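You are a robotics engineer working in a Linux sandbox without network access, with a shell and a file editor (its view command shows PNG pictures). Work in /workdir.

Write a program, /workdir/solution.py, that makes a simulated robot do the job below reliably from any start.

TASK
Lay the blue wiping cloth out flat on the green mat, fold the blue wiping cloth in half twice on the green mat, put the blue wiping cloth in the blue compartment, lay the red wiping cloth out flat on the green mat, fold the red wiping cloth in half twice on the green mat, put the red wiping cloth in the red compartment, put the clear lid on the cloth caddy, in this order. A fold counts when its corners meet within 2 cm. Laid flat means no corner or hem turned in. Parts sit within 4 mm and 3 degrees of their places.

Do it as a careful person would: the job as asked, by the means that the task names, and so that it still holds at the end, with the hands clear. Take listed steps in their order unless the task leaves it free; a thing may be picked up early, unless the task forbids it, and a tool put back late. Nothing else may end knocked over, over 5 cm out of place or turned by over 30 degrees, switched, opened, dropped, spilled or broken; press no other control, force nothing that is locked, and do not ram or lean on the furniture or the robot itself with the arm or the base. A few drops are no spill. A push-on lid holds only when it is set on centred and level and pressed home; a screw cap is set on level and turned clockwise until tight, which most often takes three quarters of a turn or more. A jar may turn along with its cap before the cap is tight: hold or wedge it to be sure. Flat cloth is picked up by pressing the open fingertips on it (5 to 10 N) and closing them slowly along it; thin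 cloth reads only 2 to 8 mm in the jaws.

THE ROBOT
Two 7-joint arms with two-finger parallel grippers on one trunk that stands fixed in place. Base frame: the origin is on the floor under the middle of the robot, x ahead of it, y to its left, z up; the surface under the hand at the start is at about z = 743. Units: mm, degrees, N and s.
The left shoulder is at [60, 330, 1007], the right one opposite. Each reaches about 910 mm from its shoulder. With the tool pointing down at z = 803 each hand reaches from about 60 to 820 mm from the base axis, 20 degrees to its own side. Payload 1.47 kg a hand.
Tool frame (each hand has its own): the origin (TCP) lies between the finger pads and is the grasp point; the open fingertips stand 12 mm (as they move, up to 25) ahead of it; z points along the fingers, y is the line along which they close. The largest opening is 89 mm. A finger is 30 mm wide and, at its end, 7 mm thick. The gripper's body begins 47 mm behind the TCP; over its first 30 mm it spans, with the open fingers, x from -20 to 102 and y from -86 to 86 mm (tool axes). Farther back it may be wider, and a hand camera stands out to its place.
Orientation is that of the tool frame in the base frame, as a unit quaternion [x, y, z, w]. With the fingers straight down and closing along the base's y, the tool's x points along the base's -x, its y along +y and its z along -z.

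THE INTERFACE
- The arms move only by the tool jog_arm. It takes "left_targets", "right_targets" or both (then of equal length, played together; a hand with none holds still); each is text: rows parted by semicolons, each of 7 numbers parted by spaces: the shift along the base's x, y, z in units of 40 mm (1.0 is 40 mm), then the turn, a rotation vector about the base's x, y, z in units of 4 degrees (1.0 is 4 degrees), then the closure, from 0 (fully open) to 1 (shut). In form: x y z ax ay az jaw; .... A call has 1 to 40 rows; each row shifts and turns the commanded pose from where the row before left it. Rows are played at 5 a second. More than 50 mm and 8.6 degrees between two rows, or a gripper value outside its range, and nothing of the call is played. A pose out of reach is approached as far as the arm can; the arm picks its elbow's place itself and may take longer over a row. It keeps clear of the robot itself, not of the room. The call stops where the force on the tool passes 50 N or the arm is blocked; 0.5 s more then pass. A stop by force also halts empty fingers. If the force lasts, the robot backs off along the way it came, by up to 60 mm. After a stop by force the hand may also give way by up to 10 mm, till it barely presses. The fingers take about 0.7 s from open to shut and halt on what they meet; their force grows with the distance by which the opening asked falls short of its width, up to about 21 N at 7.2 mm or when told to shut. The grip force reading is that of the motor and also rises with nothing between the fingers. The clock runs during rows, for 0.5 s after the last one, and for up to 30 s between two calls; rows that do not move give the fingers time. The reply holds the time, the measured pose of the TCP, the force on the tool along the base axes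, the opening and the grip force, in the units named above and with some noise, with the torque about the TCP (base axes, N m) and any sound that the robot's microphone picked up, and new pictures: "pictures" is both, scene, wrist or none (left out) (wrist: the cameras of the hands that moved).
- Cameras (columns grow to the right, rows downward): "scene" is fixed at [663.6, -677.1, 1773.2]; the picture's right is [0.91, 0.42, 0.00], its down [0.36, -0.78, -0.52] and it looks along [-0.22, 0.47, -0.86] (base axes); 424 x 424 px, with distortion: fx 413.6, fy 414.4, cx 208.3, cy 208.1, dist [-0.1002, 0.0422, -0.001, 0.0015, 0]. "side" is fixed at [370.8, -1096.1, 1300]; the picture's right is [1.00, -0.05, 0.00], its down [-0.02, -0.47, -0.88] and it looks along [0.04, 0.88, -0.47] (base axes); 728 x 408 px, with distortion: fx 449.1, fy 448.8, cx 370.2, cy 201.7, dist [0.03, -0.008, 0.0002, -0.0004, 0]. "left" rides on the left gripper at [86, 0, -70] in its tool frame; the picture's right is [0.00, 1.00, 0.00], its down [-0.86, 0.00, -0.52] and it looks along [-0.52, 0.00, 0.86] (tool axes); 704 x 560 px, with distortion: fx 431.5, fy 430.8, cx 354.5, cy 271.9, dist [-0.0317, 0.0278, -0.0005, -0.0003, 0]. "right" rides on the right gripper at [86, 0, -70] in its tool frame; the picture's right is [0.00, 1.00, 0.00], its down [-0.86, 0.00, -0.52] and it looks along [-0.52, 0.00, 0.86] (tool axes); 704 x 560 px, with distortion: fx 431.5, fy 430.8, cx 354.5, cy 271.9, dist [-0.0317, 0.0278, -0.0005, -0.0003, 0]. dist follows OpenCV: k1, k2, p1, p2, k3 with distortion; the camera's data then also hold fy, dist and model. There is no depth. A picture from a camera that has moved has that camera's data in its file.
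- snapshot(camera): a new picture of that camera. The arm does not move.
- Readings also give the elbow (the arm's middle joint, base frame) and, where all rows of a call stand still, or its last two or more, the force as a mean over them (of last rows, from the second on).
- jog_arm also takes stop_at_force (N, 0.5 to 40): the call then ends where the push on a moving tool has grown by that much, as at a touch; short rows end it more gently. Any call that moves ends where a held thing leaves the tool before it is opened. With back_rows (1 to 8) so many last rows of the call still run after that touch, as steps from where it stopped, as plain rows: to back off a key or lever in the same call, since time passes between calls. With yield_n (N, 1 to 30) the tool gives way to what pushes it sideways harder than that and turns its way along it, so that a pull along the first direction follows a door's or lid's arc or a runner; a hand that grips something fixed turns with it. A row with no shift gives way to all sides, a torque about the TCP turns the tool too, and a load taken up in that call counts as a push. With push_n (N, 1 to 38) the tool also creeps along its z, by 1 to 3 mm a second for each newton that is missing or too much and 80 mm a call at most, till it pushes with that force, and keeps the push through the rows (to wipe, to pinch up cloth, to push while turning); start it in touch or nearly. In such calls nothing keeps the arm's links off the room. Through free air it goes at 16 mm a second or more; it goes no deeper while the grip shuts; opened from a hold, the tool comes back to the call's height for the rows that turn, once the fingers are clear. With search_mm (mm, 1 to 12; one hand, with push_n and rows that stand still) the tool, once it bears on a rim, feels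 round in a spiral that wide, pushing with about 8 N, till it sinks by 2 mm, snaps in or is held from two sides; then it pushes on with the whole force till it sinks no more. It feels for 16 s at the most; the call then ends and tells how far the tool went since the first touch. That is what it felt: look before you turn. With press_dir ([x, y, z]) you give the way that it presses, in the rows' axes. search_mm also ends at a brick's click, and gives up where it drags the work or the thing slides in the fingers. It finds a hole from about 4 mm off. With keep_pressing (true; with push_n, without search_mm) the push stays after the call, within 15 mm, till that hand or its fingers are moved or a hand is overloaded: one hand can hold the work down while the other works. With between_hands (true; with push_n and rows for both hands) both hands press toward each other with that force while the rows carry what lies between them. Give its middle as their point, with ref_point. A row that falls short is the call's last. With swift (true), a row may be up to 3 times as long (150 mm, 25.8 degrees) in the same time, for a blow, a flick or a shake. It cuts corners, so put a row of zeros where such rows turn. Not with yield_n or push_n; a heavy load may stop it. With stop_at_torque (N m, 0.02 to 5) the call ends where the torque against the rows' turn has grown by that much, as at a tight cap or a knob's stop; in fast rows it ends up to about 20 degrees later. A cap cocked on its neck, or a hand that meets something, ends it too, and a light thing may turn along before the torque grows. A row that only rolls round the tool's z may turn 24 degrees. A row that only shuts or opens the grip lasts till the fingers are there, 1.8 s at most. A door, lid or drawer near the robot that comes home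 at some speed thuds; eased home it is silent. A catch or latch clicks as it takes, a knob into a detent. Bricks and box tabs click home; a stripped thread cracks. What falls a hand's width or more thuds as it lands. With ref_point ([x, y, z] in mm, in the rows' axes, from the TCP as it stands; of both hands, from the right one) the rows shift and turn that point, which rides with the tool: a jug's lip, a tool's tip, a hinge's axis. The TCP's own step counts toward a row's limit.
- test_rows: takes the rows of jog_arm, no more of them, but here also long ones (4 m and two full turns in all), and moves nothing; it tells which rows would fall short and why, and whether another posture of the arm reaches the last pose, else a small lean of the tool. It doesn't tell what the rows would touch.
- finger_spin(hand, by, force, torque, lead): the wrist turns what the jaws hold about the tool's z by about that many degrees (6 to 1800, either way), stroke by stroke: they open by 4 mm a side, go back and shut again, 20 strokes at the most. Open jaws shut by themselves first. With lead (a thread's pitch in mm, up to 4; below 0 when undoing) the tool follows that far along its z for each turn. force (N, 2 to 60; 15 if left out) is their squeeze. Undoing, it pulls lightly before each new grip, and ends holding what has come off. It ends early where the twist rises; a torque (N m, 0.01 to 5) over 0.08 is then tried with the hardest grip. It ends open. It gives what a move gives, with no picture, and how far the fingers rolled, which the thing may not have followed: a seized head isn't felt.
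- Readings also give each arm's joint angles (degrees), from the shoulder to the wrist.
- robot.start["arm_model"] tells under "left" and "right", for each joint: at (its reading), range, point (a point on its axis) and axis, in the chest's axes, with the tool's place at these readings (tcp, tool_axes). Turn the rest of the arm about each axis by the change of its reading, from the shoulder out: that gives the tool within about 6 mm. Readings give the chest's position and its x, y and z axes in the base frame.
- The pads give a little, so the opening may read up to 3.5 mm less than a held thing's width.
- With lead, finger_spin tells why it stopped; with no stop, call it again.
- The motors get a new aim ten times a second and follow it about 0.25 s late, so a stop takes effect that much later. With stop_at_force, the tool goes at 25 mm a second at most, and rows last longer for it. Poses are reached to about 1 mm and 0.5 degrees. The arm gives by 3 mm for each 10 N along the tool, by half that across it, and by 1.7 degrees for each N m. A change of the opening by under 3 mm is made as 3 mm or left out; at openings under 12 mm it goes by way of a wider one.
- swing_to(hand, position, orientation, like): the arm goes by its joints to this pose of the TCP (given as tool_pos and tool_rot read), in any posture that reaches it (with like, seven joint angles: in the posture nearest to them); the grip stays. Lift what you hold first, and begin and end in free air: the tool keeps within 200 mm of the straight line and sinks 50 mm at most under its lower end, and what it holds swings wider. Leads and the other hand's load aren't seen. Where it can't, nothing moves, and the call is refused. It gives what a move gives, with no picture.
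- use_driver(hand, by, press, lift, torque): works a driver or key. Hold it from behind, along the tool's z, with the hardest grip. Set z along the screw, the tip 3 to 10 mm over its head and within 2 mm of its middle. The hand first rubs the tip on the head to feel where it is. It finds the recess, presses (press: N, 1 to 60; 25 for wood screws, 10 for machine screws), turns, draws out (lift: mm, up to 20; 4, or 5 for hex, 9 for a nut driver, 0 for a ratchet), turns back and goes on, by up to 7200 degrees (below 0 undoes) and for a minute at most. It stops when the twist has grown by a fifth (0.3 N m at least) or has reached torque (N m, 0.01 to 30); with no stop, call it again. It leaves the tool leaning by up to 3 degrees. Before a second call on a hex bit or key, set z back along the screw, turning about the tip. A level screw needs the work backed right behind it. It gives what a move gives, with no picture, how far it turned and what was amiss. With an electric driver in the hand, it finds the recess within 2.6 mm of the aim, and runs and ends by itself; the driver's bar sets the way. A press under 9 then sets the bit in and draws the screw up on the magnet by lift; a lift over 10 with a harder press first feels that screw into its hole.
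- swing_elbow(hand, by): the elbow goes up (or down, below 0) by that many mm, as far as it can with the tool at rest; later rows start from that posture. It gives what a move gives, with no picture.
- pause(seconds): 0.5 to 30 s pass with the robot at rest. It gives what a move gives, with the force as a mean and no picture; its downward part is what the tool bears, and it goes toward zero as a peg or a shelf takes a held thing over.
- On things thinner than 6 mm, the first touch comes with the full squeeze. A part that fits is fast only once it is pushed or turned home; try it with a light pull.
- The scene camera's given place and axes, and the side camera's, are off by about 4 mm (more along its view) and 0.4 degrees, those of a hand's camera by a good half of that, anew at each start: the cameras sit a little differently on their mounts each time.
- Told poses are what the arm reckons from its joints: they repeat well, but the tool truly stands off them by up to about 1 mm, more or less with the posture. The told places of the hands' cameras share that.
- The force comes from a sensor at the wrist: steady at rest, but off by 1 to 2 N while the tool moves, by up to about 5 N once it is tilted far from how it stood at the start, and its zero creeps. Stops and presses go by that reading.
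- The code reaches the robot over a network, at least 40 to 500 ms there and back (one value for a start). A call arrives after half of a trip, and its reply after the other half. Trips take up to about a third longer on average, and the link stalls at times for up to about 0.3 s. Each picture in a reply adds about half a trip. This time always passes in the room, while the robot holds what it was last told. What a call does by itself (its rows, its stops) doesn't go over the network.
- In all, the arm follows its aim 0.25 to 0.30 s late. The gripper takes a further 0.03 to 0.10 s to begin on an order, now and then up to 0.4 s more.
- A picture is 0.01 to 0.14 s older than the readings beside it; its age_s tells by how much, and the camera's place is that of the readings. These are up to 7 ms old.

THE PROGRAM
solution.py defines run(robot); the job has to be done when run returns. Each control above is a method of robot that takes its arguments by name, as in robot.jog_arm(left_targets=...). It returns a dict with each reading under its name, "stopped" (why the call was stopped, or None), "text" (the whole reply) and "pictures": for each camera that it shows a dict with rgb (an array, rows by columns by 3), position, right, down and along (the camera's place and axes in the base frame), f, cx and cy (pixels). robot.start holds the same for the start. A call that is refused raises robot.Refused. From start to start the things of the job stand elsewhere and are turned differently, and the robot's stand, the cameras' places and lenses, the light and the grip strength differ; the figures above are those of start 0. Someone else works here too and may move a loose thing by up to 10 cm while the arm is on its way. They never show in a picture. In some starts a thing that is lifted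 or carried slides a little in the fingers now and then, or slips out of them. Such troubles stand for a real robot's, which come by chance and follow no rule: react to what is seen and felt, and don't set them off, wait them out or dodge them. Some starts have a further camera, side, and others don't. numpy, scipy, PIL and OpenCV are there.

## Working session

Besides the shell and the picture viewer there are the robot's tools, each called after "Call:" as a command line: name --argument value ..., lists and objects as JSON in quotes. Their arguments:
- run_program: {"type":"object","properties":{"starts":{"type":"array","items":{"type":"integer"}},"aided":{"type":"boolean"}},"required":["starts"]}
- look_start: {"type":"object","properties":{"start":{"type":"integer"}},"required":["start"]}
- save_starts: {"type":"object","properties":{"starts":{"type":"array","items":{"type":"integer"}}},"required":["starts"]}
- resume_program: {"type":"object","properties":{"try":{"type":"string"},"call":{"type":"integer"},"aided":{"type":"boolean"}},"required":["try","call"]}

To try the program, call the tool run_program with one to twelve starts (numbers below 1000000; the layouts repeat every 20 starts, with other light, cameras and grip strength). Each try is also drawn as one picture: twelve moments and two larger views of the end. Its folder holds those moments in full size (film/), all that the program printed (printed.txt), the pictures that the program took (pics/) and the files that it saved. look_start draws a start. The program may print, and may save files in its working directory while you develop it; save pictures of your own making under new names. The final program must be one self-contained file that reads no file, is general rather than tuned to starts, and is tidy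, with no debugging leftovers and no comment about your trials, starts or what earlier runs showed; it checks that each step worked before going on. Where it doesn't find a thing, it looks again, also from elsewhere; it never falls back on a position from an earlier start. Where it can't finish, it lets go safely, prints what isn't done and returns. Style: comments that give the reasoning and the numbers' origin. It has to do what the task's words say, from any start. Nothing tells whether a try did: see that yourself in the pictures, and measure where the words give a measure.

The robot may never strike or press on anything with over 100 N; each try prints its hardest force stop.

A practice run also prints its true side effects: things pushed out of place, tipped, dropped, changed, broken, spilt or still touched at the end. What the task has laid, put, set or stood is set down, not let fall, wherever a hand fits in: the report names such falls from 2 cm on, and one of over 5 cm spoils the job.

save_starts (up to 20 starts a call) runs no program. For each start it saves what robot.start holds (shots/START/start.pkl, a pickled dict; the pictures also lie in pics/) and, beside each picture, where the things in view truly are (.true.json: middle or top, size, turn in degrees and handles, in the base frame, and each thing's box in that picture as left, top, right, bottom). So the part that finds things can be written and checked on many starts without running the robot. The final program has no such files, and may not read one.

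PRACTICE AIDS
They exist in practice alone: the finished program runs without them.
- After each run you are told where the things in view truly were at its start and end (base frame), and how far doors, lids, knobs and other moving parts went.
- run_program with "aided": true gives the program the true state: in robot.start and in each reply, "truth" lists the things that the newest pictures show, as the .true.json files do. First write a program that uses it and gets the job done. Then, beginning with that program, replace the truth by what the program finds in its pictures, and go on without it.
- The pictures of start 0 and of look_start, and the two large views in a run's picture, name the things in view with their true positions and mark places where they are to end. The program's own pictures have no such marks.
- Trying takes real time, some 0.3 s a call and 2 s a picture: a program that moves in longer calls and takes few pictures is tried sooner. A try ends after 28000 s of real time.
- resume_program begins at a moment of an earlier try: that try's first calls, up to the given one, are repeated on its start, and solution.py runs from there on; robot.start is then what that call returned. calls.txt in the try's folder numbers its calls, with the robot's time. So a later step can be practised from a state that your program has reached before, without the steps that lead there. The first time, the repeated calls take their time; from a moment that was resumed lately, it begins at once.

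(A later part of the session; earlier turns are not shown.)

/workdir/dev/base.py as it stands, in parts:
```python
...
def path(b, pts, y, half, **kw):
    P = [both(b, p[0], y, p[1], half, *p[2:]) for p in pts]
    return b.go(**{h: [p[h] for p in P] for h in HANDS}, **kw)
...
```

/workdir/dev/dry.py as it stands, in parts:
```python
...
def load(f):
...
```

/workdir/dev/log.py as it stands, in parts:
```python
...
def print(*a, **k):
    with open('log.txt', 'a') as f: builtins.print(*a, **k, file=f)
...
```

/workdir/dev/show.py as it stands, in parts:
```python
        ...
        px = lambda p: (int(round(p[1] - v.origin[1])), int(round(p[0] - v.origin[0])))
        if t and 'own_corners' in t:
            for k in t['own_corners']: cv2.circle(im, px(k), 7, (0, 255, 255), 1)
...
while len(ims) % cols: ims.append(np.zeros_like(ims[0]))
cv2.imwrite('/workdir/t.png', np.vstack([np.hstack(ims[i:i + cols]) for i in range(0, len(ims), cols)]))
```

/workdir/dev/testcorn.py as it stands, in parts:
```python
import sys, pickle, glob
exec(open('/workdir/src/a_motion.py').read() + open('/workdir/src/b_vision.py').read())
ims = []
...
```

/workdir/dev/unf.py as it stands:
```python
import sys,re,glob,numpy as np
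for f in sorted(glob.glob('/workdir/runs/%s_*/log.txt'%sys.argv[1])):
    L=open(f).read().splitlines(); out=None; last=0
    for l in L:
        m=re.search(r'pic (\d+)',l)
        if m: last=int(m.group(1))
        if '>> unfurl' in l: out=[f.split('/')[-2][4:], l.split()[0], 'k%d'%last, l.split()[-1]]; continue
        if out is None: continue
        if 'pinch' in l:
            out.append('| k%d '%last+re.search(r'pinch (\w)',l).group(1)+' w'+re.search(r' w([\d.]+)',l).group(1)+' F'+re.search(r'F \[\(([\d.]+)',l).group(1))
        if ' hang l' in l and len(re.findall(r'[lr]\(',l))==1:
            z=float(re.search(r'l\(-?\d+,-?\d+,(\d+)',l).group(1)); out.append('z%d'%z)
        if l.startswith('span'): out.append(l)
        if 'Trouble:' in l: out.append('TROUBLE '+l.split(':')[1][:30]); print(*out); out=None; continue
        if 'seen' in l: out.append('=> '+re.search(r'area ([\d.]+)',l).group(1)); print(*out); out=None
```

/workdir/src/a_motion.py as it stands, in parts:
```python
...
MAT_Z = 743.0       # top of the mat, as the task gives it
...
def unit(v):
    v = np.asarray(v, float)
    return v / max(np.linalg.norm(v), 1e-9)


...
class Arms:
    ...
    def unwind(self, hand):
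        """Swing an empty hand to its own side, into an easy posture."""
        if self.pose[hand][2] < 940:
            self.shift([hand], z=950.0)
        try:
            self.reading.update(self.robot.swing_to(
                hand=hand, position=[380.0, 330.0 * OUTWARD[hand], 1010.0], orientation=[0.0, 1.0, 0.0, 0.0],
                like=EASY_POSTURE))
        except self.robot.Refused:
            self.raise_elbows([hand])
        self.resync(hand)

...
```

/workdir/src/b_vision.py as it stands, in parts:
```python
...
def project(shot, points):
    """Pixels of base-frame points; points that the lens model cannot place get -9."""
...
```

```bash
cd /workdir; python3 dev/unf.py 053 | sed 's/start//'
```

```text
1 14s k4 0.27 | k4 l w3.2 F7.6 z348 | k6 r w2.4 F2.9 span 351 | k7 l w2.4 F4.7 span 218 => 0.889
1 500s k24 0.47 | k24 l w2.4 F8.7 z382 | k26 r w2.4 F3.6 span 333 | k27 l w2.8 F2.2 span 207 => 0.859
1 664s k31 0.27 | k31 l w4.4 F6.0 z230 => 0.333
1 696s k33 0.34 | k33 l w2.8 F3.9 z339 | k35 r w2.8 F5.7 span 214 => 0.827
11 16s k4 0.3 | k4 l w4.0 F7.6 z306 | k6 r w4.8 F6.5 | k7 r w5.2 F5.4 | k8 r w4.4 F4.3 span 211 => 0.303
11 110s k10 0.32 | k10 l w4.0 F3.0 z232 => 0.295
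11 142s k12 0.31 | k12 l w4.8 F7.4 z232 => 0.273
11 177s k14 0.29 | k14 l w2.4 F3.2 z341 | k16 r w4.0 F6.0 | k17 r w4.4 F5.0 | k18 r w4.4 F3.0 span 279 | k19 l w0.0 F4.0 | k20 l w1.6 F6.6 span 166 TROUBLE  stopped in row 20 (left hand)
11 323s k22 0.44 | k22 l w3.2 F2.6 z326 | k24 r w3.6 F5.5 | k25 r w3.6 F2.9 | k26 r w4.4 F2.8 span 303 | k27 l w4.8 F3.8 | k28 l w3.2 F5.2 span 135 TROUBLE  the hands hold the cloth too 
11 456s k29 0.33 | k29 l w5.2 F3.0 z335 | k31 r w2.4 F7.5 span 316 | k32 l w2.4 F3.8 span 176 => 0.600
11 546s k33 0.61 | k33 l w2.8 F4.0 z327 | k35 r w4.0 F4.9 | k36 r w4.8 F4.0 | k37 r w4.8 F3.5 span 321 | k38 l w2.4 F4.4 span 157 => 0.463
12 18s k4 0.3 | k4 l w3.6 F8.6 z231 => 0.385
12 48s k6 0.41 | k6 l w2.4 F8.3 z316 | k8 r w2.4 F3.3 span 309 | k9 l w2.4 F3.2 span 231 => 0.708
12 346s k18 0.27 | k18 l w1.9 F8.5 z354 | k20 r w2.4 F2.8 span 336 | k21 l w2.9 F4.1 span 228 => 0.476
12 481s k24 0.5 | k24 l w2.4 F8.3 z315 | k26 r w3.1 F2.4 span 256 | k27 l w4.8 F4.8 => 0.400
12 558s k29 0.4 | k29 l w3.6 F3.6 z298 => 0.338
12 590s k31 0.36 | k31 l w2.4 F2.3 z319 | k33 r w5.5 F4.9 | k34 r w2.4 F7.6 span 311 => 0.244
12 664s k36 0.24 | k36 l w4.1 F2.2 z308 | k38 r w2.4 F3.1 span 267 | k39 l w2.4 F4.0 span 168 => 0.621
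16 17s k5 0.29 | k5 l w2.3 F4.8 z393 | k7 r w2.3 F4.2 span 314 | k8 l w2.3 F2.9 span 231 => 0.843
16 200s k13 0.34 | k13 l w3.6 F7.6 z357 | k15 r w2.9 F3.8 TROUBLE  the left hand holds no cloth
16 306s k18 0.57 | k18 l w2.9 F3.6 z300 | k20 r w2.1 F4.7 span 266 | k21 l w2.9 F5.8 span 148 TROUBLE  the hands hold the cloth too 
16 386s k22 0.26 | k22 l w4.4 F6.1 z278 => 0.274
16 417s k24 0.28 | k24 l w3.6 F6.1 z302 | k26 r w2.9 F5.7 span 264 | k27 l w3.9 F5.7 | k28 l w3.6 F2.9 | k29 l w3.1 F3.4 span 167 => 0.218
16 530s k30 0.22 | k30 l w3.6 F9.5 z230 => 0.214
16 562s k32 0.23 | k32 l w3.1 F6.8 z307 | k34 r w3.9 F3.8 | k35 r w3.6 F4.2 | k36 r w3.9 F3.1 span 271 | k37 l w3.1 F4.8 span 155 => 0.503
18 15s k4 0.28 | k4 l w3.2 F2.9 z320 | k6 r w2.4 F4.4 span 281 | k7 l w2.4 F2.4 span 203 => 0.684
18 314s k18 0.64 | k18 l w2.8 F3.0 z403 | k20 r w2.8 F4.8 span 328 | k21 l w3.2 F3.3 span 208 => 0.352
18 395s k22 0.37 | k22 l w3.6 F3.3 z348 | k24 r w3.6 F4.8 | k25 r w4.0 F4.8 | k26 r w5.2 F2.6 span 295 | k27 l w3.2 F1.8 span 184 => 0.285
18 512s k28 0.3 | k28 l w4.0 F3.0 z338 | k30 r w3.2 F6.6 span 296 | k31 l w4.4 F3.3 | k32 l w4.8 F3.6 | k33 l w4.4 F5.1 span 194 => 0.287
18 614s k34 0.31 | k34 l w2.0 F9.7 z331 | k36 r w2.0 F9.0 span 283 | k37 l w2.4 F4.9 span 172 => 0.618
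19 16s k5 0.27 | k5 l w2.4 F4.9 z332 | k7 r w2.8 F3.7 span 335 | k8 l w2.8 F3.4 span 207 => 0.829
19 174s k12 0.29 | k12 l w0.0 F7.0 TROUBLE  the left hand holds no cloth
19 196s k13 0.3 | k13 l w0.0 F6.5 TROUBLE  the left hand holds no cloth
19 219s k14 0.3 | k14 l w0.0 F7.4 TROUBLE  the left hand holds no cloth
19 239s k15 0.3 | k15 l w2.4 F7.1 z315 | k17 r w2.0 F6.9 span 246 | k18 l w3.6 F3.4 => 0.362
19 318s k19 0.37 | k19 l w2.8 F3.2 z382 | k21 r w3.6 F5.9 | k22 r w3.6 F4.1 | k23 r w4.1 F5.5 span 313 | k24 l w2.8 F3.4 span 227 => 0.902
19 634s k36 0.28 | k36 l w3.6 F6.7 z230 => 0.320
19 662s k38 0.32 | k38 l w2.4 F6.4 => 0.296
19 694s k40 0.29 | k40 l w3.2 F5.8 => 0.260
19 725s k42 0.24 | k42 l w2.4 F5.4 => 0.257
19 756s k44 0.24 | k44 l w3.2 F6.3 => 0.237
19 786s k46 0.23 | k46 l w4.3 F7.0 => 0.307
22 14s k4 0.3 | k4 l w3.6 F10.4 z231 => 0.351
22 43s k6 0.38 | k6 l w2.3 F6.4 z339 | k8 r w6.0 F7.4 | k9 r w3.9 F4.3 | k10 r w3.6 F4.3 span 196 => 0.369
22 151s k12 0.4 | k12 l w4.7 F4.9 z230 => 0.241
22 182s k14 0.25 | k14 l w3.6 F7.3 z313 => 0.284
22 216s k17 0.31 | k17 l w2.9 F7.6 z302 | k19 r w3.6 F6.9 | k20 r w3.9 F5.1 | k21 r w3.6 F7.3 span 287 => 0.295
22 302s k24 0.31 | k24 l w3.9 F4.9 z306 | k26 r w3.9 F4.7 | k27 r w3.9 F1.1 | k28 r w3.6 F3.7 span 242 | k29 l w2.1 F4.1 span 162 TROUBLE  stopped in row 20 (left hand)
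22 412s k30 0.5 | k30 l w3.1 F2.1 z371 | k32 r w3.9 F3.3 | k33 r w0.0 F3.9 | k34 r w3.9 F5.8 span 332 | k35 l w9.9 F4.0 | k36 l w3.1 F3.3 span 162 TROUBLE  stopped in row 20 (left hand)
22 533s k38 0.43 | k38 l w3.9 F2.5 z333 | k40 r w4.7 F2.6 | k41 r w0.0 F2.0 | k42 r w2.1 F7.1 span 317 | k43 l w7.3 F3.2 | k44 l w2.9 F2.2 span 218 => 0.580
25 16s k4 0.27 | k4 l w2.9 F6.2 z314 | k6 r w2.9 F4.7 span 258 | k7 l w2.9 F1.7 span 233 => 0.775
25 192s k12 0.28 | k12 l w2.9 F4.8 z311 | k14 r w0.0 F2.7 | k15 r w2.9 F6.9 span 365 | k16 l w3.6 F2.5 | k17 l w3.1 F3.3 span 321 => 0.401
25 311s k19 0.43 | k19 l w3.6 F2.4 z285 => 0.286
25 342s k21 0.3 | k21 l w5.5 F5.6 z231 => 0.185
25 366s k23 0.2 | k23 l w3.6 F4.9 z231 => 0.222
25 398s k25 0.23 | k25 l w2.9 F6.2 z306 | k27 r w0.0 F5.4 | k28 r w2.9 F7.9 span 222 => 0.762
25 650s k38 0.38 | k38 l w2.4 F2.6 z271 => 0.357
30 15s k4 0.3 | k4 l w2.6 F4.0 z390 | k6 r w2.9 F4.9 span 311 | k7 l w2.9 F3.1 span 234 => 0.838
30 197s k12 0.53 | k12 l w6.1 F8.8 z265 => 0.301
30 228s k14 0.31 | k14 l w0.0 F6.8 TROUBLE  the left hand holds no cloth
30 309s k17 0.44 | k17 l w3.2 F10.5 z273 => 0.276
30 343s k19 0.29 | k19 l w2.9 F7.0 z317 | k21 r w2.9 F2.4 span 300 | k22 l w2.9 F2.4 span 224 => 0.923
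33 16s k4 0.27 | k4 l w6.1 F7.1 z231 => 0.267
33 46s k6 0.29 | k6 l w0.0 F5.6 TROUBLE  the left hand holds no cloth
33 67s k7 0.3 | k7 l w0.0 F5.6 TROUBLE  the left hand holds no cloth
33 112s k9 0.4 | k9 l w2.5 F3.3 z347 | k11 r w2.5 F3.9 span 334 => 0.347
33 182s k13 0.37 | k13 l w3.2 F3.4 z373 | k15 r w2.5 F3.1 span 324 | k16 l w4.0 F5.6 | k17 l w4.8 F3.0 | k18 l w4.0 F4.1 span 212 => 0.415
33 287s k19 0.45 | k19 l w3.2 F4.1 z367 | k21 r w2.5 F2.5 span 312 | k22 l w4.4 F4.7 | k23 l w3.6 F4.6 | k24 l w3.6 F3.9 span 203 => 0.376
33 426s k26 0.45 | k26 l w9.7 F6.6 z361 | k28 r w6.8 F3.3 | k29 r w4.4 F2.8 | k30 r w4.4 F3.0 span 268 | k31 l w0.0 F4.3 | k32 l w2.1 F7.5 span 247 => 0.317
33 585s k34 0.38 | k34 l w3.2 F4.9 z302 | k36 r w2.5 F2.2 span 250 | k37 l w2.5 F3.4 span 222 => 0.362
7 14s k4 0.29 | k4 l w3.3 F6.2 z354 | k6 r w3.3 F4.4 span 292 | k7 l w2.3 F3.4 span 230 => 0.832
7 270s k14 0.27 | k14 l w3.3 F9.1 z299 | k16 r w2.0 F4.9 span 212 => 0.331
7 327s k17 0.33 | k17 l w5.0 F5.7 z294 => 0.378
7 354s k19 0.39 | k19 l w3.3 F5.5 z281 => 0.335
7 381s k21 0.35 | k21 l w2.6 F5.2 z253 => 0.248
7 407s k23 0.26 | k23 l w4.3 F7.5 z231 => 0.264
7 438s k25 0.27 | k25 l w3.6 F5.9 z261 => 0.289
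7 472s k27 0.3 | k27 l w2.6 F8.5 z269 => 0.332
7 505s k29 0.35 | k29 l w2.6 F6.8 z280 => 0.409
7 536s k31 0.42 | k31 l w2.6 F6.2 z317 | k33 r w2.6 F5.6 span 300 | k34 l w3.6 F3.6 | k35 l w4.0 F2.6 | k36 l w2.3 F2.2 span 276 | k37 r w2.6 F4.2 span 258 => 0.268
7 660s k39 0.27 | k39 l w5.0 F4.8 z269 => 0.311
9 17s k4 0.27 | k4 l w2.9 F2.9 z396 | k6 r w2.9 F2.5 span 335 | k7 l w2.9 F3.8 span 182 => 0.751
9 108s k8 0.77 | k8 l w2.9 F5.3 z351 | k10 r w2.9 F3.1 span 317 | k11 l w2.4 F4.9 span 207 => 0.849
9 351s k18 0.47 | k18 l w6.1 F6.4 z266 => 0.365
9 450s k22 0.4 | k22 l w2.9 F5.7 z261 => 0.296
9 489s k24 0.32 | k24 l w4.8 F10.7 z256 => 0.373
9 527s k26 0.41 | k26 l w2.9 F11.1 z255 => 0.319
9 563s k28 0.34 | k28 l w4.0 F10.1 z256 => 0.311
9 599s k30 0.33 | k30 l w2.9 F7.4 z274 => 0.331
9 636s k32 0.35 | k32 l w2.9 F6.6 z334 | k34 r w3.2 F7.1 span 294 | k35 l w2.4 F3.4 span 203 => 0.733
```

```bash
cd /workdir; cat dev/show.py; cat > dev/hang.py <<'E'
import sys,pickle,numpy as np,cv2
sys.path.insert(0,'/workdir')
src=open('/workdir/src/a_motion.py').read()+open('/workdir/src/b_vision.py').read()
exec(src)
ims=[]
for f in sys.argv[2:]:
    shot,t,tips,col,_=pickle.load(open(f,'rb'))
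    top=tips['left']; sideways = unit(np.cross([0, 0, 1], top - shot["position"]))
    down, aside = np.mgrid[-10:top[2] - MAT_Z, -130:131].astype(float)
    pts = top + aside[..., None] * sideways - down[..., None] * np.array([0, 0, 1.0])
    rgb = cv2.remap(shot["rgb"], project(shot, pts).astype(np.float32), None, cv2.INTER_LINEAR)[:380,:,::-1].copy()
    ds=[]
    if t and 'own_corners' in t:
        for k in t['own_corners']:
            k=np.array(k,float); d=k-shot['position']; n=np.cross(sideways,[0,0,1]); s=((top-shot['position'])@n)/(d@n); q=shot['position']+s*d-top
            cv2.circle(rgb,(int(q@sideways+130),int(-q[2]+10)),5,(0,255,255),1); ds.append(int(top[2]-k[2]))
    cv2.putText(rgb,f.split('start')[1].replace('/k_',' ')[:-4]+' '+str(sorted(ds)),(2,374),0,0.42,(0,255,255),1)
    ims.append(rgb)
c=int(sys.argv[1]); ims+=[np.zeros_like(ims[0])]*(-len(ims)%c)
cv2.imwrite('/workdir/t.png',np.vstack([np.hstack(ims[i:i+c]) for i in range(0,len(ims),c)]))
E
R=runs/053_start; python3 dev/hang.py 6 ${R}7/k_{20,22,24,26,28,30}.pkl ${R}9/k_{23,25,27,29,31}.pkl ${R}25/k_{22,24}.pkl ${R}11/k_{11,13}.pkl ${R}22/k_05.pkl ${R}16/k_06.pkl ${R}1/k_05.pkl
```

```text
import sys, pickle, glob, os
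exec(''.join(open(f).read() for f in sorted(glob.glob('/workdir/src/*.py'))))
ims = []; sz = int(sys.argv[2]); R = int(os.environ.get('R', 230))
for f in sys.argv[3:]:
    shot, t, tips, col, _ = pickle.load(open(f, 'rb'))
    if shot['along'][2] > -0.8:
        im = cv2.resize(shot['rgb'][:, 72:632, ::-1], (sz, sz), interpolation=cv2.INTER_AREA)
    else:
        c = shot['position'][:2] + shot['along'][:2] * (743 - shot['position'][2]) / shot['along'][2]
        v = TopView(shot, c); Ps = v.cloths(col)
        P = min(Ps, key=lambda p: length(p.centre - c)) if Ps else None
        if P is not None: c = (P.outline.min(0) + P.outline.max(0)) / 2
        v = TopView(shot, c, (R, R)); Ps = v.cloths(col)
        im = v.rgb[:, :, ::-1].copy(); im[v.seen == 0] //= 3
        px = lambda p: (int(round(p[1] - v.origin[1])), int(round(p[0] - v.origin[0])))
        if t and 'own_corners' in t:
            for k in t['own_corners']: cv2.circle(im, px(k), 7, (0, 255, 255), 1)
        if Ps and not os.environ.get('PLAIN'):
            P = min(Ps, key=lambda p: length(p.centre - c))
            for k in P.corners(): cv2.putText(im, '%.1f' % k.doubt, px(k.place - 22 * k.inward + [4, -12]), 0, 0.6, (0, 0, 0), 2)
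        g = f.replace('k_', 'p_')
        if os.path.exists(g):
            for h, (xy, yaw) in pickle.load(open(g, 'rb')).items():
                r = np.array([np.cos(np.radians(yaw)), np.sin(np.radians(yaw))])
                for s in (1, -1): cv2.line(im, px(xy + s * 21 * across(r) - 15 * r), px(xy + s * 21 * across(r) + 15 * r), (255, 0, 255), 3)
        im = cv2.resize(im, (sz, sz), interpolation=cv2.INTER_AREA)
    cv2.putText(im, f.split('/')[-2].replace('_start', ' s') + ' ' + f[-6:-4] + (' %.2f' % t['lies_open'] if t and 'lies_open' in t else ''), (4, 14), 0, 0.45, (0, 255, 255), 1)
    ims.append(im)
cols = int(sys.argv[1])
while len(ims) % cols: ims.append(np.zeros_like(ims[0]))
cv2.imwrite('/workdir/t.png', np.vstack([np.hstack(ims[i:i + cols]) for i in range(0, len(ims), cols)]))
```

View /workdir/t.png

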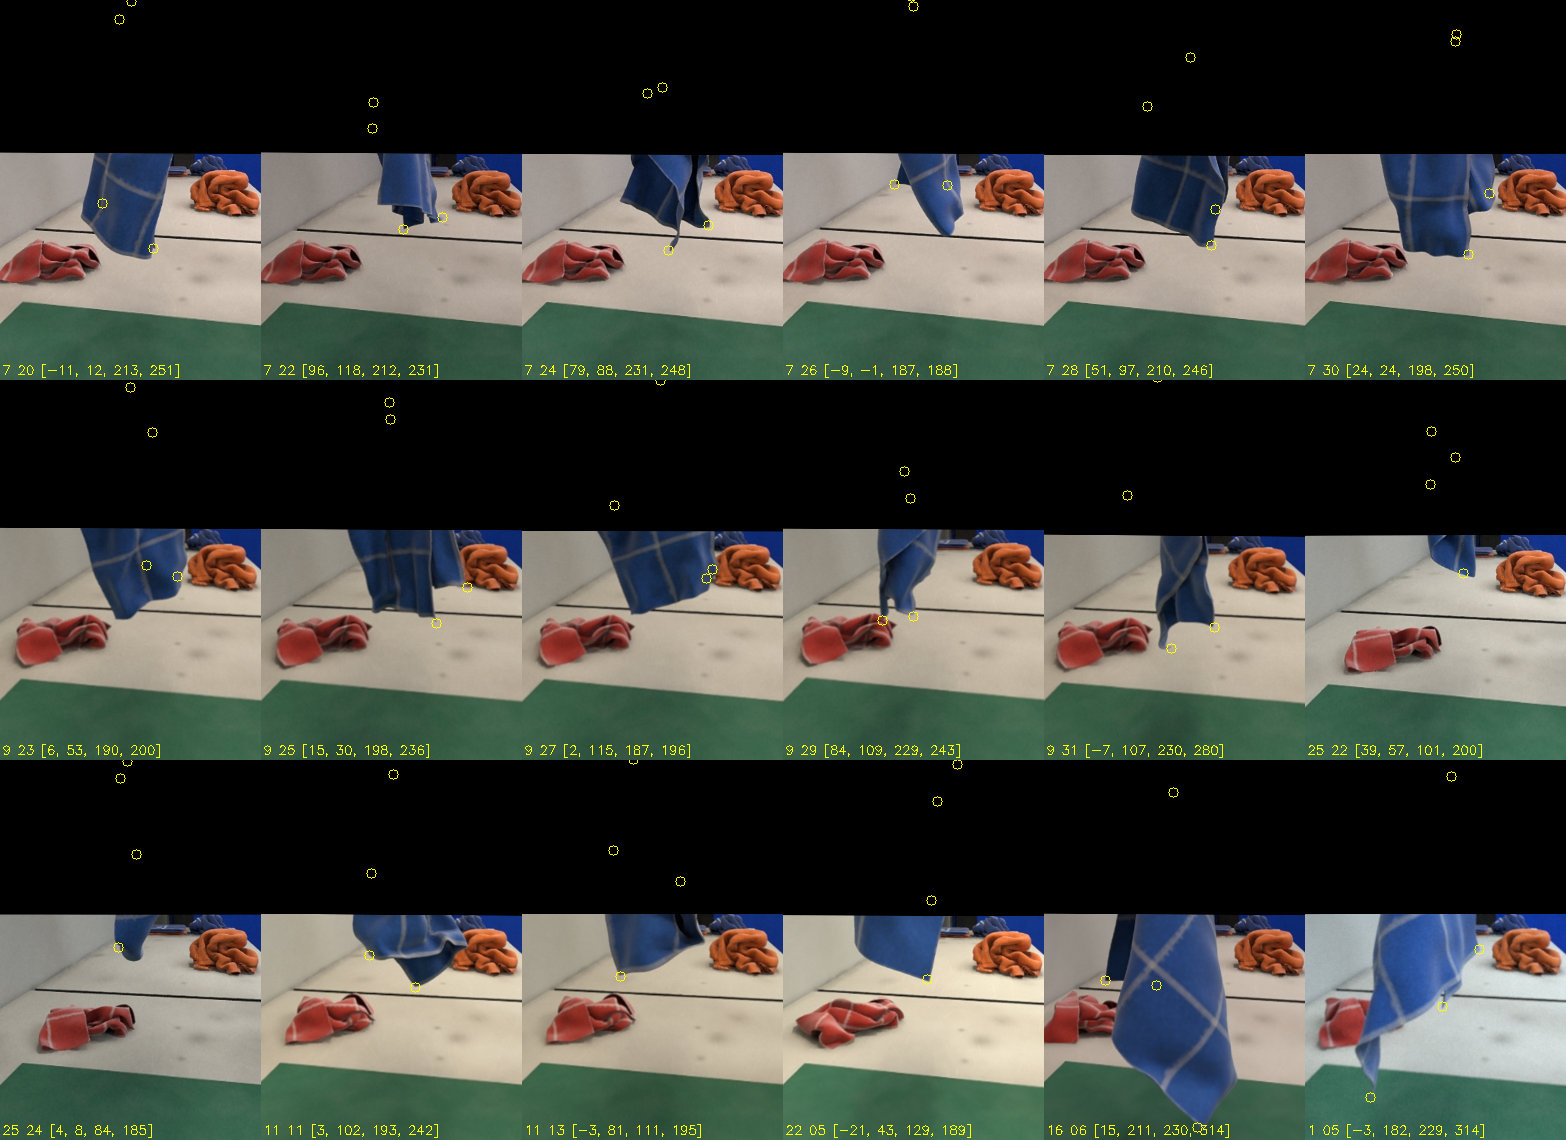

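```bash
cd /workdir; cat > dev/hh.py <<'E'
import sys,re,glob
for f in sorted(glob.glob('/workdir/runs/%s_*/log.txt'%sys.argv[1])):
    L=open(f).read().splitlines(); last=0
    for i,l in enumerate(L):
        m=re.search(r'pic (\d+)',l)
        if m: last=int(m.group(1))
        if l.strip().startswith('pinch') and ' r [' in l and ' l [' in l and i+1<len(L) and 'hang' in L[i+1]:
            R=next((x for x in L[i:i+12] if x.startswith('R ')),'')
            if 'hem' in R and float(R.split()[R.split().index('->')-1])<float(sys.argv[2]):
                ws=re.findall(r' w([\d.]+)',l); F=re.findall(r'\(([\d.]+), (-?[\d.]+)\)',l)
                z=re.findall(r'-?\d+,-?\d+,(-?\d+)(?: |$)',L[i+1].split('w')[-1])
                print(f.split('/')[-2][9:],'k%d'%last,ws,F,'z',z,' '.join(R.split()[4:]))
E
python3 dev/hh.py 053 0.7
```

```text
1 k14 ['3.2', '2.8'] [('8.6', '2.4'), ('4.2', '2.8')] z ['240', '25', '15', '234'] way -1 0.5 -> 0.97
1 k22 ['4.0', '2.8'] [('6.5', '2.6'), ('2.9', '2.6')] z ['241', '72', '250', '238'] way -1 0.51 -> 0.48
1 k23 ['2.4', '4.8'] [('9.2', '3.4'), ('3.9', '2.2')] z ['164', '148', '179', '167'] way 1 0.48 -> 0.47
12 k22 ['2.9', '2.9'] [('3.1', '2.0'), ('4.0', '2.8')] z ['238', '243', '56', '242'] way -1 0.49 -> 0.47
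12 k23 ['6.7', '4.1'] [('6.0', '1.9'), ('4.6', '2.4')] z ['236', '245', '46', '229'] way -1 0.47 -> 0.5
16 k16 ['2.9', '2.3'] [('5.0', '-0.8'), ('6.2', '1.6')] z ['169', '93', '100', '246'] way 1 0.46 -> 0.57
16 k17 ['5.2', '2.3'] [('5.2', '3.2'), ('4.1', '2.3')] z ['136', '45', '221', '244'] way -1 0.57 -> 0.57
18 k16 ['2.0', '2.4'] [('3.5', '1.6'), ('4.9', '2.3')] z ['223', '165', '63', '55'] way 1 0.56 -> 0.54
18 k17 ['4.8', '3.2'] [('3.7', '2.0'), ('4.3', '2.2')] z ['203', '225', '91', '101'] way 1 0.54 -> 0.64
22 k11 ['4.4', '5.7'] [('5.8', '2.5'), ('6.3', '3.3')] z ['78', '263', '243', '254'] way 1 0.38 -> 0.4
25 k36 ['2.9', '3.1'] [('4.9', '2.4'), ('5.8', '2.6')] z ['255', '258', '244', '85'] way -1 0.46 -> 0.43
25 k37 ['3.6', '5.3'] [('3.4', '1.8'), ('5.9', '2.2')] z ['256', '240', '247', '83'] way -1 0.43 -> 0.38
30 k10 ['2.6', '3.5'] [('6.9', '2.9'), ('5.0', '2.7')] z ['240', '250', '237', '64'] way -1 0.51 -> 0.51
30 k11 ['2.9', '4.5'] [('10.2', '1.6'), ('4.7', '2.9')] z ['237', '238', '257', '59'] way -1 0.51 -> 0.53
30 k15 ['2.6', '2.9'] [('8.7', '-0.5'), ('6.7', '3.1')] z ['37', '163', '185', '253'] way 1 0.32 -> 0.46
30 k16 ['10.2', '3.5'] [('9.3', '4.0'), ('3.6', '1.7')] z ['75', '181', '193', '279'] way 1 0.46 -> 0.44
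30 k26 ['2.6', '3.2'] [('9.0', '2.1'), ('4.8', '2.8')] z ['24', '31', '243', '240'] way -1 0.51 -> 0.98
33 k8 ['3.2', '3.2'] [('6.6', '-1.5'), ('8.9', '2.6')] z ['244', '95', '242', '118'] way 1 0.3 -> 0.4
33 k25 ['3.2', '4.4'] [('6.3', '2.0'), ('7.3', '2.2')] z ['243', '137', '229', '143'] way 1 0.41 -> 0.45
33 k33 ['1.5', '7.2'] [('10.7', '2.6'), ('4.9', '1.4')] z ['83', '205', '132', '260'] way -1 0.33 -> 0.38
7 k41 ['5.3', '2.3'] [('4.0', '1.4'), ('7.3', '2.0')] z ['75', '242', '169', '260'] way -1 0.33 -> 0.4
9 k16 ['4.8', '2.9'] [('8.6', '3.0'), ('10.6', '2.5')] z ['240', '232', '233', '224'] way -1 0.48 -> 0.47
9 k17 ['3.5', '4.8'] [('10.7', '2.7'), ('6.5', '2.9')] z ['161', '162', '158', '158'] way 1 0.47 -> 0.47
9 k20 ['6.1', '2.9'] [('10.5', '2.6'), ('5.9', '2.3')] z ['110', '172', '187', '165'] way 1 0.4 -> 0.39
9 k21 ['4.5', '3.5'] [('8.3', '4.1'), ('3.3', '2.4')] z ['112', '206', '229', '202'] way 1 0.39 -> 0.4
```

```bash
cd /workdir; cat > dev/pd.py <<'E'
import sys,re,numpy as np,itertools
for d in sys.argv[1:]:
    print(d)
    for l in open(d+'/log.txt'):
        if 'hang' in l or '>> unfurl' in l:
            k=re.findall(r'(?<![\d(,-])(-?\d+),(-?\d+),(-?\d+)(?= )',l)
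            if len(k)<4: continue
            k=np.array(k[-4:],float)
            tips=re.findall(r'([lr])\((-?\d+),(-?\d+),(-?\d+)\)w([\d.]+)',l)
            print('  ',l.split()[0],'U' if 'unfurl' in l else 'h',' '.join('%3d'%np.linalg.norm(k[a]-k[b]) for a,b in ((0,1),(1,2),(2,3),(3,0),(0,2),(1,3))),' '.join('%s%s w%s'%(t[0],[int(np.linalg.norm(q-np.array(t[1:4],float))) for q in k],t[4]) for t in tips))
E
python3 dev/pd.py runs/053_start{11,22,33}
```

```text
runs/053_start11
   16s U 111 125 191 141 235 132 
   36s h 104 175 162 180 277 103 l[50, 107, 267, 163] w3.6
   95s h 164 223 104 234 287 125 l[50, 138, 237, 188] w3.6 r[260, 204, 27, 93] w4.4
   110s U 142 162  75 224 284  91 
   132s h  93 194 102 164 250  93 l[256, 198, 5, 106] w4.0
   142s U  32  83  71  91  98  59 
   166s h 108  76 129 191 110  89 l[192, 90, 115, 28] w4.8
   177s U  96  92  77 155 135  67 
   201s h 194 137 104 215 279  35 l[25, 197, 293, 221] w2.4
   260s h 193 185 210 201 280  26 l[25, 214, 300, 221] w2.4 r[259, 157, 31, 182] w4.4
   306s h 223 195 173 151 290 223 l[213, 12, 186, 210] w1.6 r[264, 175, 32, 152] w4.0
   323s U 235 204 146 188 313 205 
   348s h 198  72 137 188 268  82 l[21, 204, 273, 198] w3.2
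   409s h 223 190 196 227 330  14 l[24, 221, 315, 226] w3.2 r[316, 173, 20, 178] w4.4
   456s U 218 192 171 203 348  39 
   481s h 172 110 119 165 270  84 l[41, 159, 260, 163] w4.0
   507s h 215 251 229 222 374  38 l[41, 182, 333, 188] w4.0 r[357, 228, 23, 206] w2.4
   535s h 175 207 179 198 307 225 l[194, 22, 194, 229] w2.4 r[282, 186, 25, 162] w2.4
   546s U 195 237 183 202 322 252 
   568s h 221  94 163 190 291  69 l[29, 228, 298, 194] w2.8
   628s h 240 211 187 239 374  39 l[27, 221, 348, 218] w2.8 r[346, 190, 32, 162] w4.8
   654s h 177 187 117 166 259 188 l[195, 20, 181, 194] w2.4 r[241, 159, 32, 116] w4.8
   665s U 180 209 148 189 299 205 
   688s h 177 243  90 105  75 264 l[160, 32, 226, 255] w3.2
runs/053_start22
   14s U  87 109 201 144 195 131 
   33s h 112 150  88 166 246  93 l[67, 66, 206, 132] w3.6
   43s U 175 174 121 201 314  62 
   64s h 143 224 223 147 345  23 l[346, 230, 24, 231] w2.3
   112s h 226 197 197 221 301   5 l[316, 216, 22, 216] w2.3 r[221, 21, 177, 20] w3.6
   138s h 190 208 204 182 300   9 l[304, 205, 12, 202] w4.4 r[184, 17, 193, 11] w5.7
   151s U 186 206 204 175 296  13 
   172s h 213 216 205 204 119  10 l[203, 12, 203, 3] w4.4
   182s U 164 109 113 168  57  18 
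   202s h 202 170 149 185 290  38 l[43, 175, 283, 162] w3.6
   216s U  53 192 164  35 184  35 
   231s h 164 212 238 154 322  41 l[317, 208, 34, 230] w2.9
   285s h 181 212 241 161 323  36 l[347, 229, 31, 260] w2.3 r[68, 156, 262, 149] w3.6
   302s U 135 222 255 132 353  53 
   321s h 174 188 146 158 302  84 l[50, 167, 294, 157] w3.6
   374s h 120 227 245  79 227  54 l[46, 142, 272, 93] w3.9 r[194, 188, 39, 206] w3.6
   399s h 149 201 179 208 303 212 l[178, 33, 198, 230] w2.1 r[265, 164, 38, 158] w3.6
   412s U 143 220 147 217 328 174 
   431s h 227 120 170 192 342  83 l[22, 222, 333, 183] w3.1
   482s h 236 242 234 228 400  16 l[24, 212, 377, 203] w3.1 r[355, 205, 45, 195] w3.9
   520s h 192 213 164  96 244 184 l[208, 21, 208, 192] w3.1 r[223, 170, 44, 151] w3.9
   533s U 171 220 150 112 260 161 
   552s h 228  98 192 125 304 144 l[38, 214, 298, 135] w3.9
   603s h 176 204 159 125 280 107 l[37, 194, 311, 154] w3.9 r[285, 224, 28, 167] w1.6
   641s h 196 206 111 199 306 163 l[218, 25, 205, 174] w2.9 r[329, 219, 27, 137] w1.6
   652s U 242 215 112 216 318 206 
   671s h 213 144 152 196 337  60 l[23, 225, 344, 208] w2.9
runs/053_start33
   16s U  78  89 162 127 167 113 
   35s h 116 157  83 173 241 114 l[78, 38, 185, 131] w6.1
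   46s U 120 175 138 164 275  44 
   67s U 121 177 135 166 284  46 
   98s h 180 231 157 222 279  87 l[28, 175, 254, 208] w3.2 r[244, 214, 43, 148] w3.2
   112s U 171 199 158 212 297  51 
   137s h 157 122 107 186 276  36 l[22, 167, 285, 194] w2.5
   165s h 218 231 237 228 374  27 l[22, 209, 356, 221] w2.5 r[352, 218, 25, 226] w2.5
   182s U 212 220 219 205 379  13 
   204s h 201 158 133 204 325  53 l[55, 161, 294, 175] w3.2
   228s h 230 244 217 254 398  40 l[55, 179, 345, 201] w3.2 r[375, 230, 25, 203] w2.5
   276s h 173 248 199 213 356  53 l[191, 21, 233, 34] w4.0 r[341, 227, 24, 178] w2.5
   287s U 229 253 198 231 383  60 
   310s h 161 158 133 174 301  52 l[59, 151, 293, 159] w3.2
   337s h 206 250 215 238 395  43 l[60, 166, 338, 195] w3.2 r[369, 227, 26, 193] w2.5
   385s h 179 252 205 183 355  56 l[196, 27, 229, 39] w3.6 r[334, 226, 26, 180] w2.5
   413s h 203 218 181 232 369  49 l[70, 155, 300, 177] w3.2 r[287, 163, 86, 135] w4.4
   426s U 225 262 208 228 381  57 
   446s h 197 199 127 193  72 299 l[218, 23, 216, 310] w9.7
   506s h 163 238  86 199 147 250 l[167, 23, 232, 236] w9.7 r[221, 281, 94, 32] w4.4
   542s h  39 210 114 233 233 229 l[19, 46, 220, 215] w2.1 r[264, 258, 117, 31] w4.4
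   570s h 176 197 128 190  74 205 l[200, 53, 201, 176] w1.5 r[189, 218, 123, 17] w7.2
   585s U 121 202 110 173 100 221 
   606s h 104 150  90 170 244 102 l[48, 148, 279, 198] w2.9
   633s h 134 250 140 158 273 123 l[43, 139, 273, 150] w2.5 r[252, 234, 26, 119] w2.5
   656s h 172 249 131 195 258 123 l[184, 21, 244, 120] w2.5 r[249, 226, 27, 106] w2.5
   669s U 207 256 135 210 248 131 
   692s h  92 212 149 174 304  87 l[312, 221, 32, 155] w2.5
```

```bash
cd /workdir; python3 dev/pd.py runs/053_start{12,7,9,25} | awk '$1+0>260 || /runs/' | cut -c1-110
```

```text
runs/053_start12
   272s h 218 265 217 273 353 339 l[251, 331, 232, 26] w2.4 r[24, 230, 346, 253] w2.4
   298s h  18 270  12 272 278 264 l[280, 271, 120, 124] w2.4 r[125, 119, 284, 281] w2.4
   334s h  26  42  21  34  46  43 l[166, 150, 150, 161] w3.6 r[145, 119, 120, 140] w2.4
   346s U  11  43  31  78  54  68 
   369s h 120 231 209 123 324 101 l[337, 247, 26, 220] w1.9
   394s h 206 228 210 252 359  46 l[351, 217, 22, 198] w1.9 r[21, 200, 342, 245] w2.4
   416s h 215 215 187 258 358  50 l[242, 44, 199, 21] w2.9 r[19, 204, 353, 245] w2.4
   443s h 216 205 190 258 333  47 l[236, 38, 202, 26] w2.9 r[23, 200, 330, 242] w2.9
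   469s h 214 206 184 244 319  36 l[234, 32, 207, 28] w6.7 r[27, 196, 318, 227] w4.1
   481s U 215 240 236 253 367  38 
   503s h 148 178 171 188 303  46 l[19, 162, 313, 203] w2.4
   526s h 128 251 238 155 283  30 l[20, 145, 297, 172] w2.4 r[242, 205, 47, 193] w3.1
   558s U 110 229 206 134 305  27 
   581s h 146 212 188 167 332  28 l[294, 175, 46, 150] w3.6
   590s U 217  42  56 186 210  36 
   608s h 214 149 147 206 337  28 l[18, 216, 333, 207] w2.4
   647s h 169 145 159 170 314  63 l[17, 186, 331, 187] w2.4 r[295, 126, 22, 139] w2.4
   664s U 178 135 166 181 313  84 
   686s h 176 192 163 161 320 118 l[302, 173, 45, 154] w4.1
   711s h 203 146 125 235 245  59 l[287, 165, 44, 138] w4.3 r[23, 193, 224, 221] w2.4
   736s h 195 174 208 163 283 239 l[182, 24, 193, 242] w2.4 r[23, 180, 282, 178] w2.4
   764s h 246 206 251 213 351 295 l[328, 201, 28, 223] w2.4 r[235, 270, 202, 51] w2.4
runs/053_start7
   270s U  53  51   3  51  48  51 
   293s h 263  83 215  61 233 239 l[47, 247, 225, 21] w3.3
   316s h 242 217 252  68 191 250 l[51, 248, 236, 23] w3.3 r[165, 220, 32, 227] w2.0
   327s U 162 106 255  88 201 185 
   346s h 199  58 231  94 176 259 l[88, 248, 218, 15] w5.0
   354s U 251  29 257  56 225 285 
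   372s h 227  30 264  87 243 245 l[234, 17, 14, 253] w3.3
   381s U 163  83 267  88 247 190 
   396s h 118  51 169  59 123 153 l[120, 220, 236, 110] w2.6
   407s U 221  69 138  88 223 151 
   428s h 169  35 163  62 184 156 l[239, 82, 99, 232] w4.3
   438s U 106  27 121  33  95 133 
   461s h 214  66 223  12 212 225 l[5, 210, 208, 17] w3.6
   472s U 157  96  88  14  88 149 
   494s h 181  61 176  40 157 209 l[222, 58, 104, 253] w2.6
   505s U 170  67 148  35 115 205 
   527s h 227  90 199  28 189 228 l[41, 254, 225, 31] w2.6
   536s U 235 135  97  27 124 208 
   551s h 178 208 191 152  73 311 l[191, 23, 223, 324] w2.6
   575s h 176 193 186 232  76 320 l[184, 23, 204, 319] w2.6 r[223, 300, 178, 23] w2.6
   619s h  59 226 155 255 168 298 l[111, 73, 259, 295] w2.3 r[242, 282, 158, 23] w2.6
   644s h  47 247  78 196 224 213 l[98, 61, 276, 250] w2.3 r[211, 231, 22, 74] w2.6
   660s U  16 223 110 223 230 209 
   681s h  33 113 120 200  85 226 l[216, 240, 138, 22] w5.0
   710s h 212 145 117 197  94 199 l[189, 194, 109, 8] w5.3 r[210, 26, 136, 178] w2.3
   724s U 212 168 112 173  71 219 
   746s h 217 172 132 222 346 130 l[25, 229, 350, 225] w2.6
runs/053_start9
   308s h 268   9 273  16 277 264 l[24, 248, 257, 34] w4.8 r[253, 25, 31, 250] w2.9
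   337s h 273  15 272  19 278 267 l[93, 265, 271, 94] w3.5 r[273, 94, 98, 268] w4.8
   351s U 273  50 275  23 281 271 
   377s h 190  19 191  18 201 181 l[263, 90, 95, 258] w6.1
   407s h 159  36 143  62 137 173 l[216, 87, 83, 210] w5.6 r[143, 174, 139, 91] w2.4
   437s h 146  47 128 101 145 155 l[215, 76, 80, 207] w4.5 r[145, 137, 97, 62] w3.5
   450s U 135  57 126 100 137 162 
   478s h 223  41 200  55 221 195 l[26, 219, 213, 75] w2.9
   489s U 138  57 115  25 128 121 
   515s h 202  15 214  47 187 229 l[214, 17, 30, 242] w3.5
   527s U 136   6 174  89 141 172 
   552s h 213  12 132 129 213 126 l[30, 208, 208, 124] w2.9
   563s U 141  38 109 100 105 120 
   587s h 150  26 153  54 125 176 l[229, 86, 111, 249] w3.5
   599s U 150  51 145  84 103 196 
   624s h 196  95 244 123 149 282 l[125, 270, 234, 23] w2.9
   636s U 183  61 163 104 135 179 
   660s h 211 103  97 215 308  53 l[28, 208, 305, 212] w2.9
   687s h 184 192 241 207 286  77 l[39, 206, 317, 230] w1.9 r[262, 175, 26, 228] w2.9
   713s h 233 145 231 181 315 247 l[201, 249, 222, 27] w2.4 r[308, 156, 23, 213] w2.9
   740s h 262 229 269 221 360 335 l[20, 242, 348, 227] w2.9 r[241, 24, 234, 322] w2.4
   769s h 260 211 255 203 352 306 l[226, 316, 248, 24] w2.4 r[344, 224, 27, 234] w2.9
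   801s h 261 212 260 204 355 309 l[221, 310, 246, 23] w2.9 r[347, 224, 26, 239] w2.9
   829s h 265 231 259 212 357 328 l[23, 244, 348, 221] w2.4 r[253, 14, 234, 320] w2.9
runs/053_start25
   295s h 265 196 237 242 380  49 l[42, 228, 339, 207] w3.1 r[361, 190, 23, 229] w2.9
   311s U 244 205 237 216 381  44 
   334s h 186 158 223 114 337  79 l[306, 135, 44, 192] w3.6
   342s U 139  51  87 101 187  38 
   357s h 140 135 183 107 192  66 l[125, 94, 220, 39] w5.5
   366s U 132 122 121 107  64  45 
   387s h  77  89 198 182  34 111 l[12, 84, 33, 190] w3.6
   398s U 114  26  96 177  91  76 
   418s h 170 198 183 250  67 340 l[231, 312, 165, 31] w2.9
   454s h 217 238 206 223 333 284 l[239, 275, 179, 30] w2.9 r[24, 221, 322, 201] w2.9
   478s h 218 266 196 257 335 332 l[326, 243, 26, 209] w2.9 r[230, 29, 240, 318] w2.9
   503s h 219 272 214 262 353 333 l[346, 253, 23, 225] w2.9 r[233, 28, 247, 323] w2.9
   526s h  31 271  17 267 280 259 l[280, 271, 120, 120] w2.4 r[125, 121, 278, 267] w2.4
   612s h  20 257 228 212 277 203 l[254, 235, 24, 221] w2.9 r[86, 68, 192, 182] w3.1
   639s h  23 253 226 210 270 187 l[245, 228, 26, 216] w3.6 r[50, 35, 222, 187] w5.3
   650s U  21 255 160 110 269  99 
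   671s h  61 171  47 154 126 203 l[145, 87, 240, 268] w2.4
   682s U  74 148  74 126  80 201 
   706s h 164 157 216 183  52 318 l[193, 317, 229, 30] w2.4
   729s h 215 124 186 157  95 250 l[171, 276, 210, 30] w2.4 r[232, 67, 155, 223] w2.9
   760s h 195 123 144 107  72 240 l[178, 240, 185, 90] w2.4 r[225, 68, 159, 241] w2.9
```

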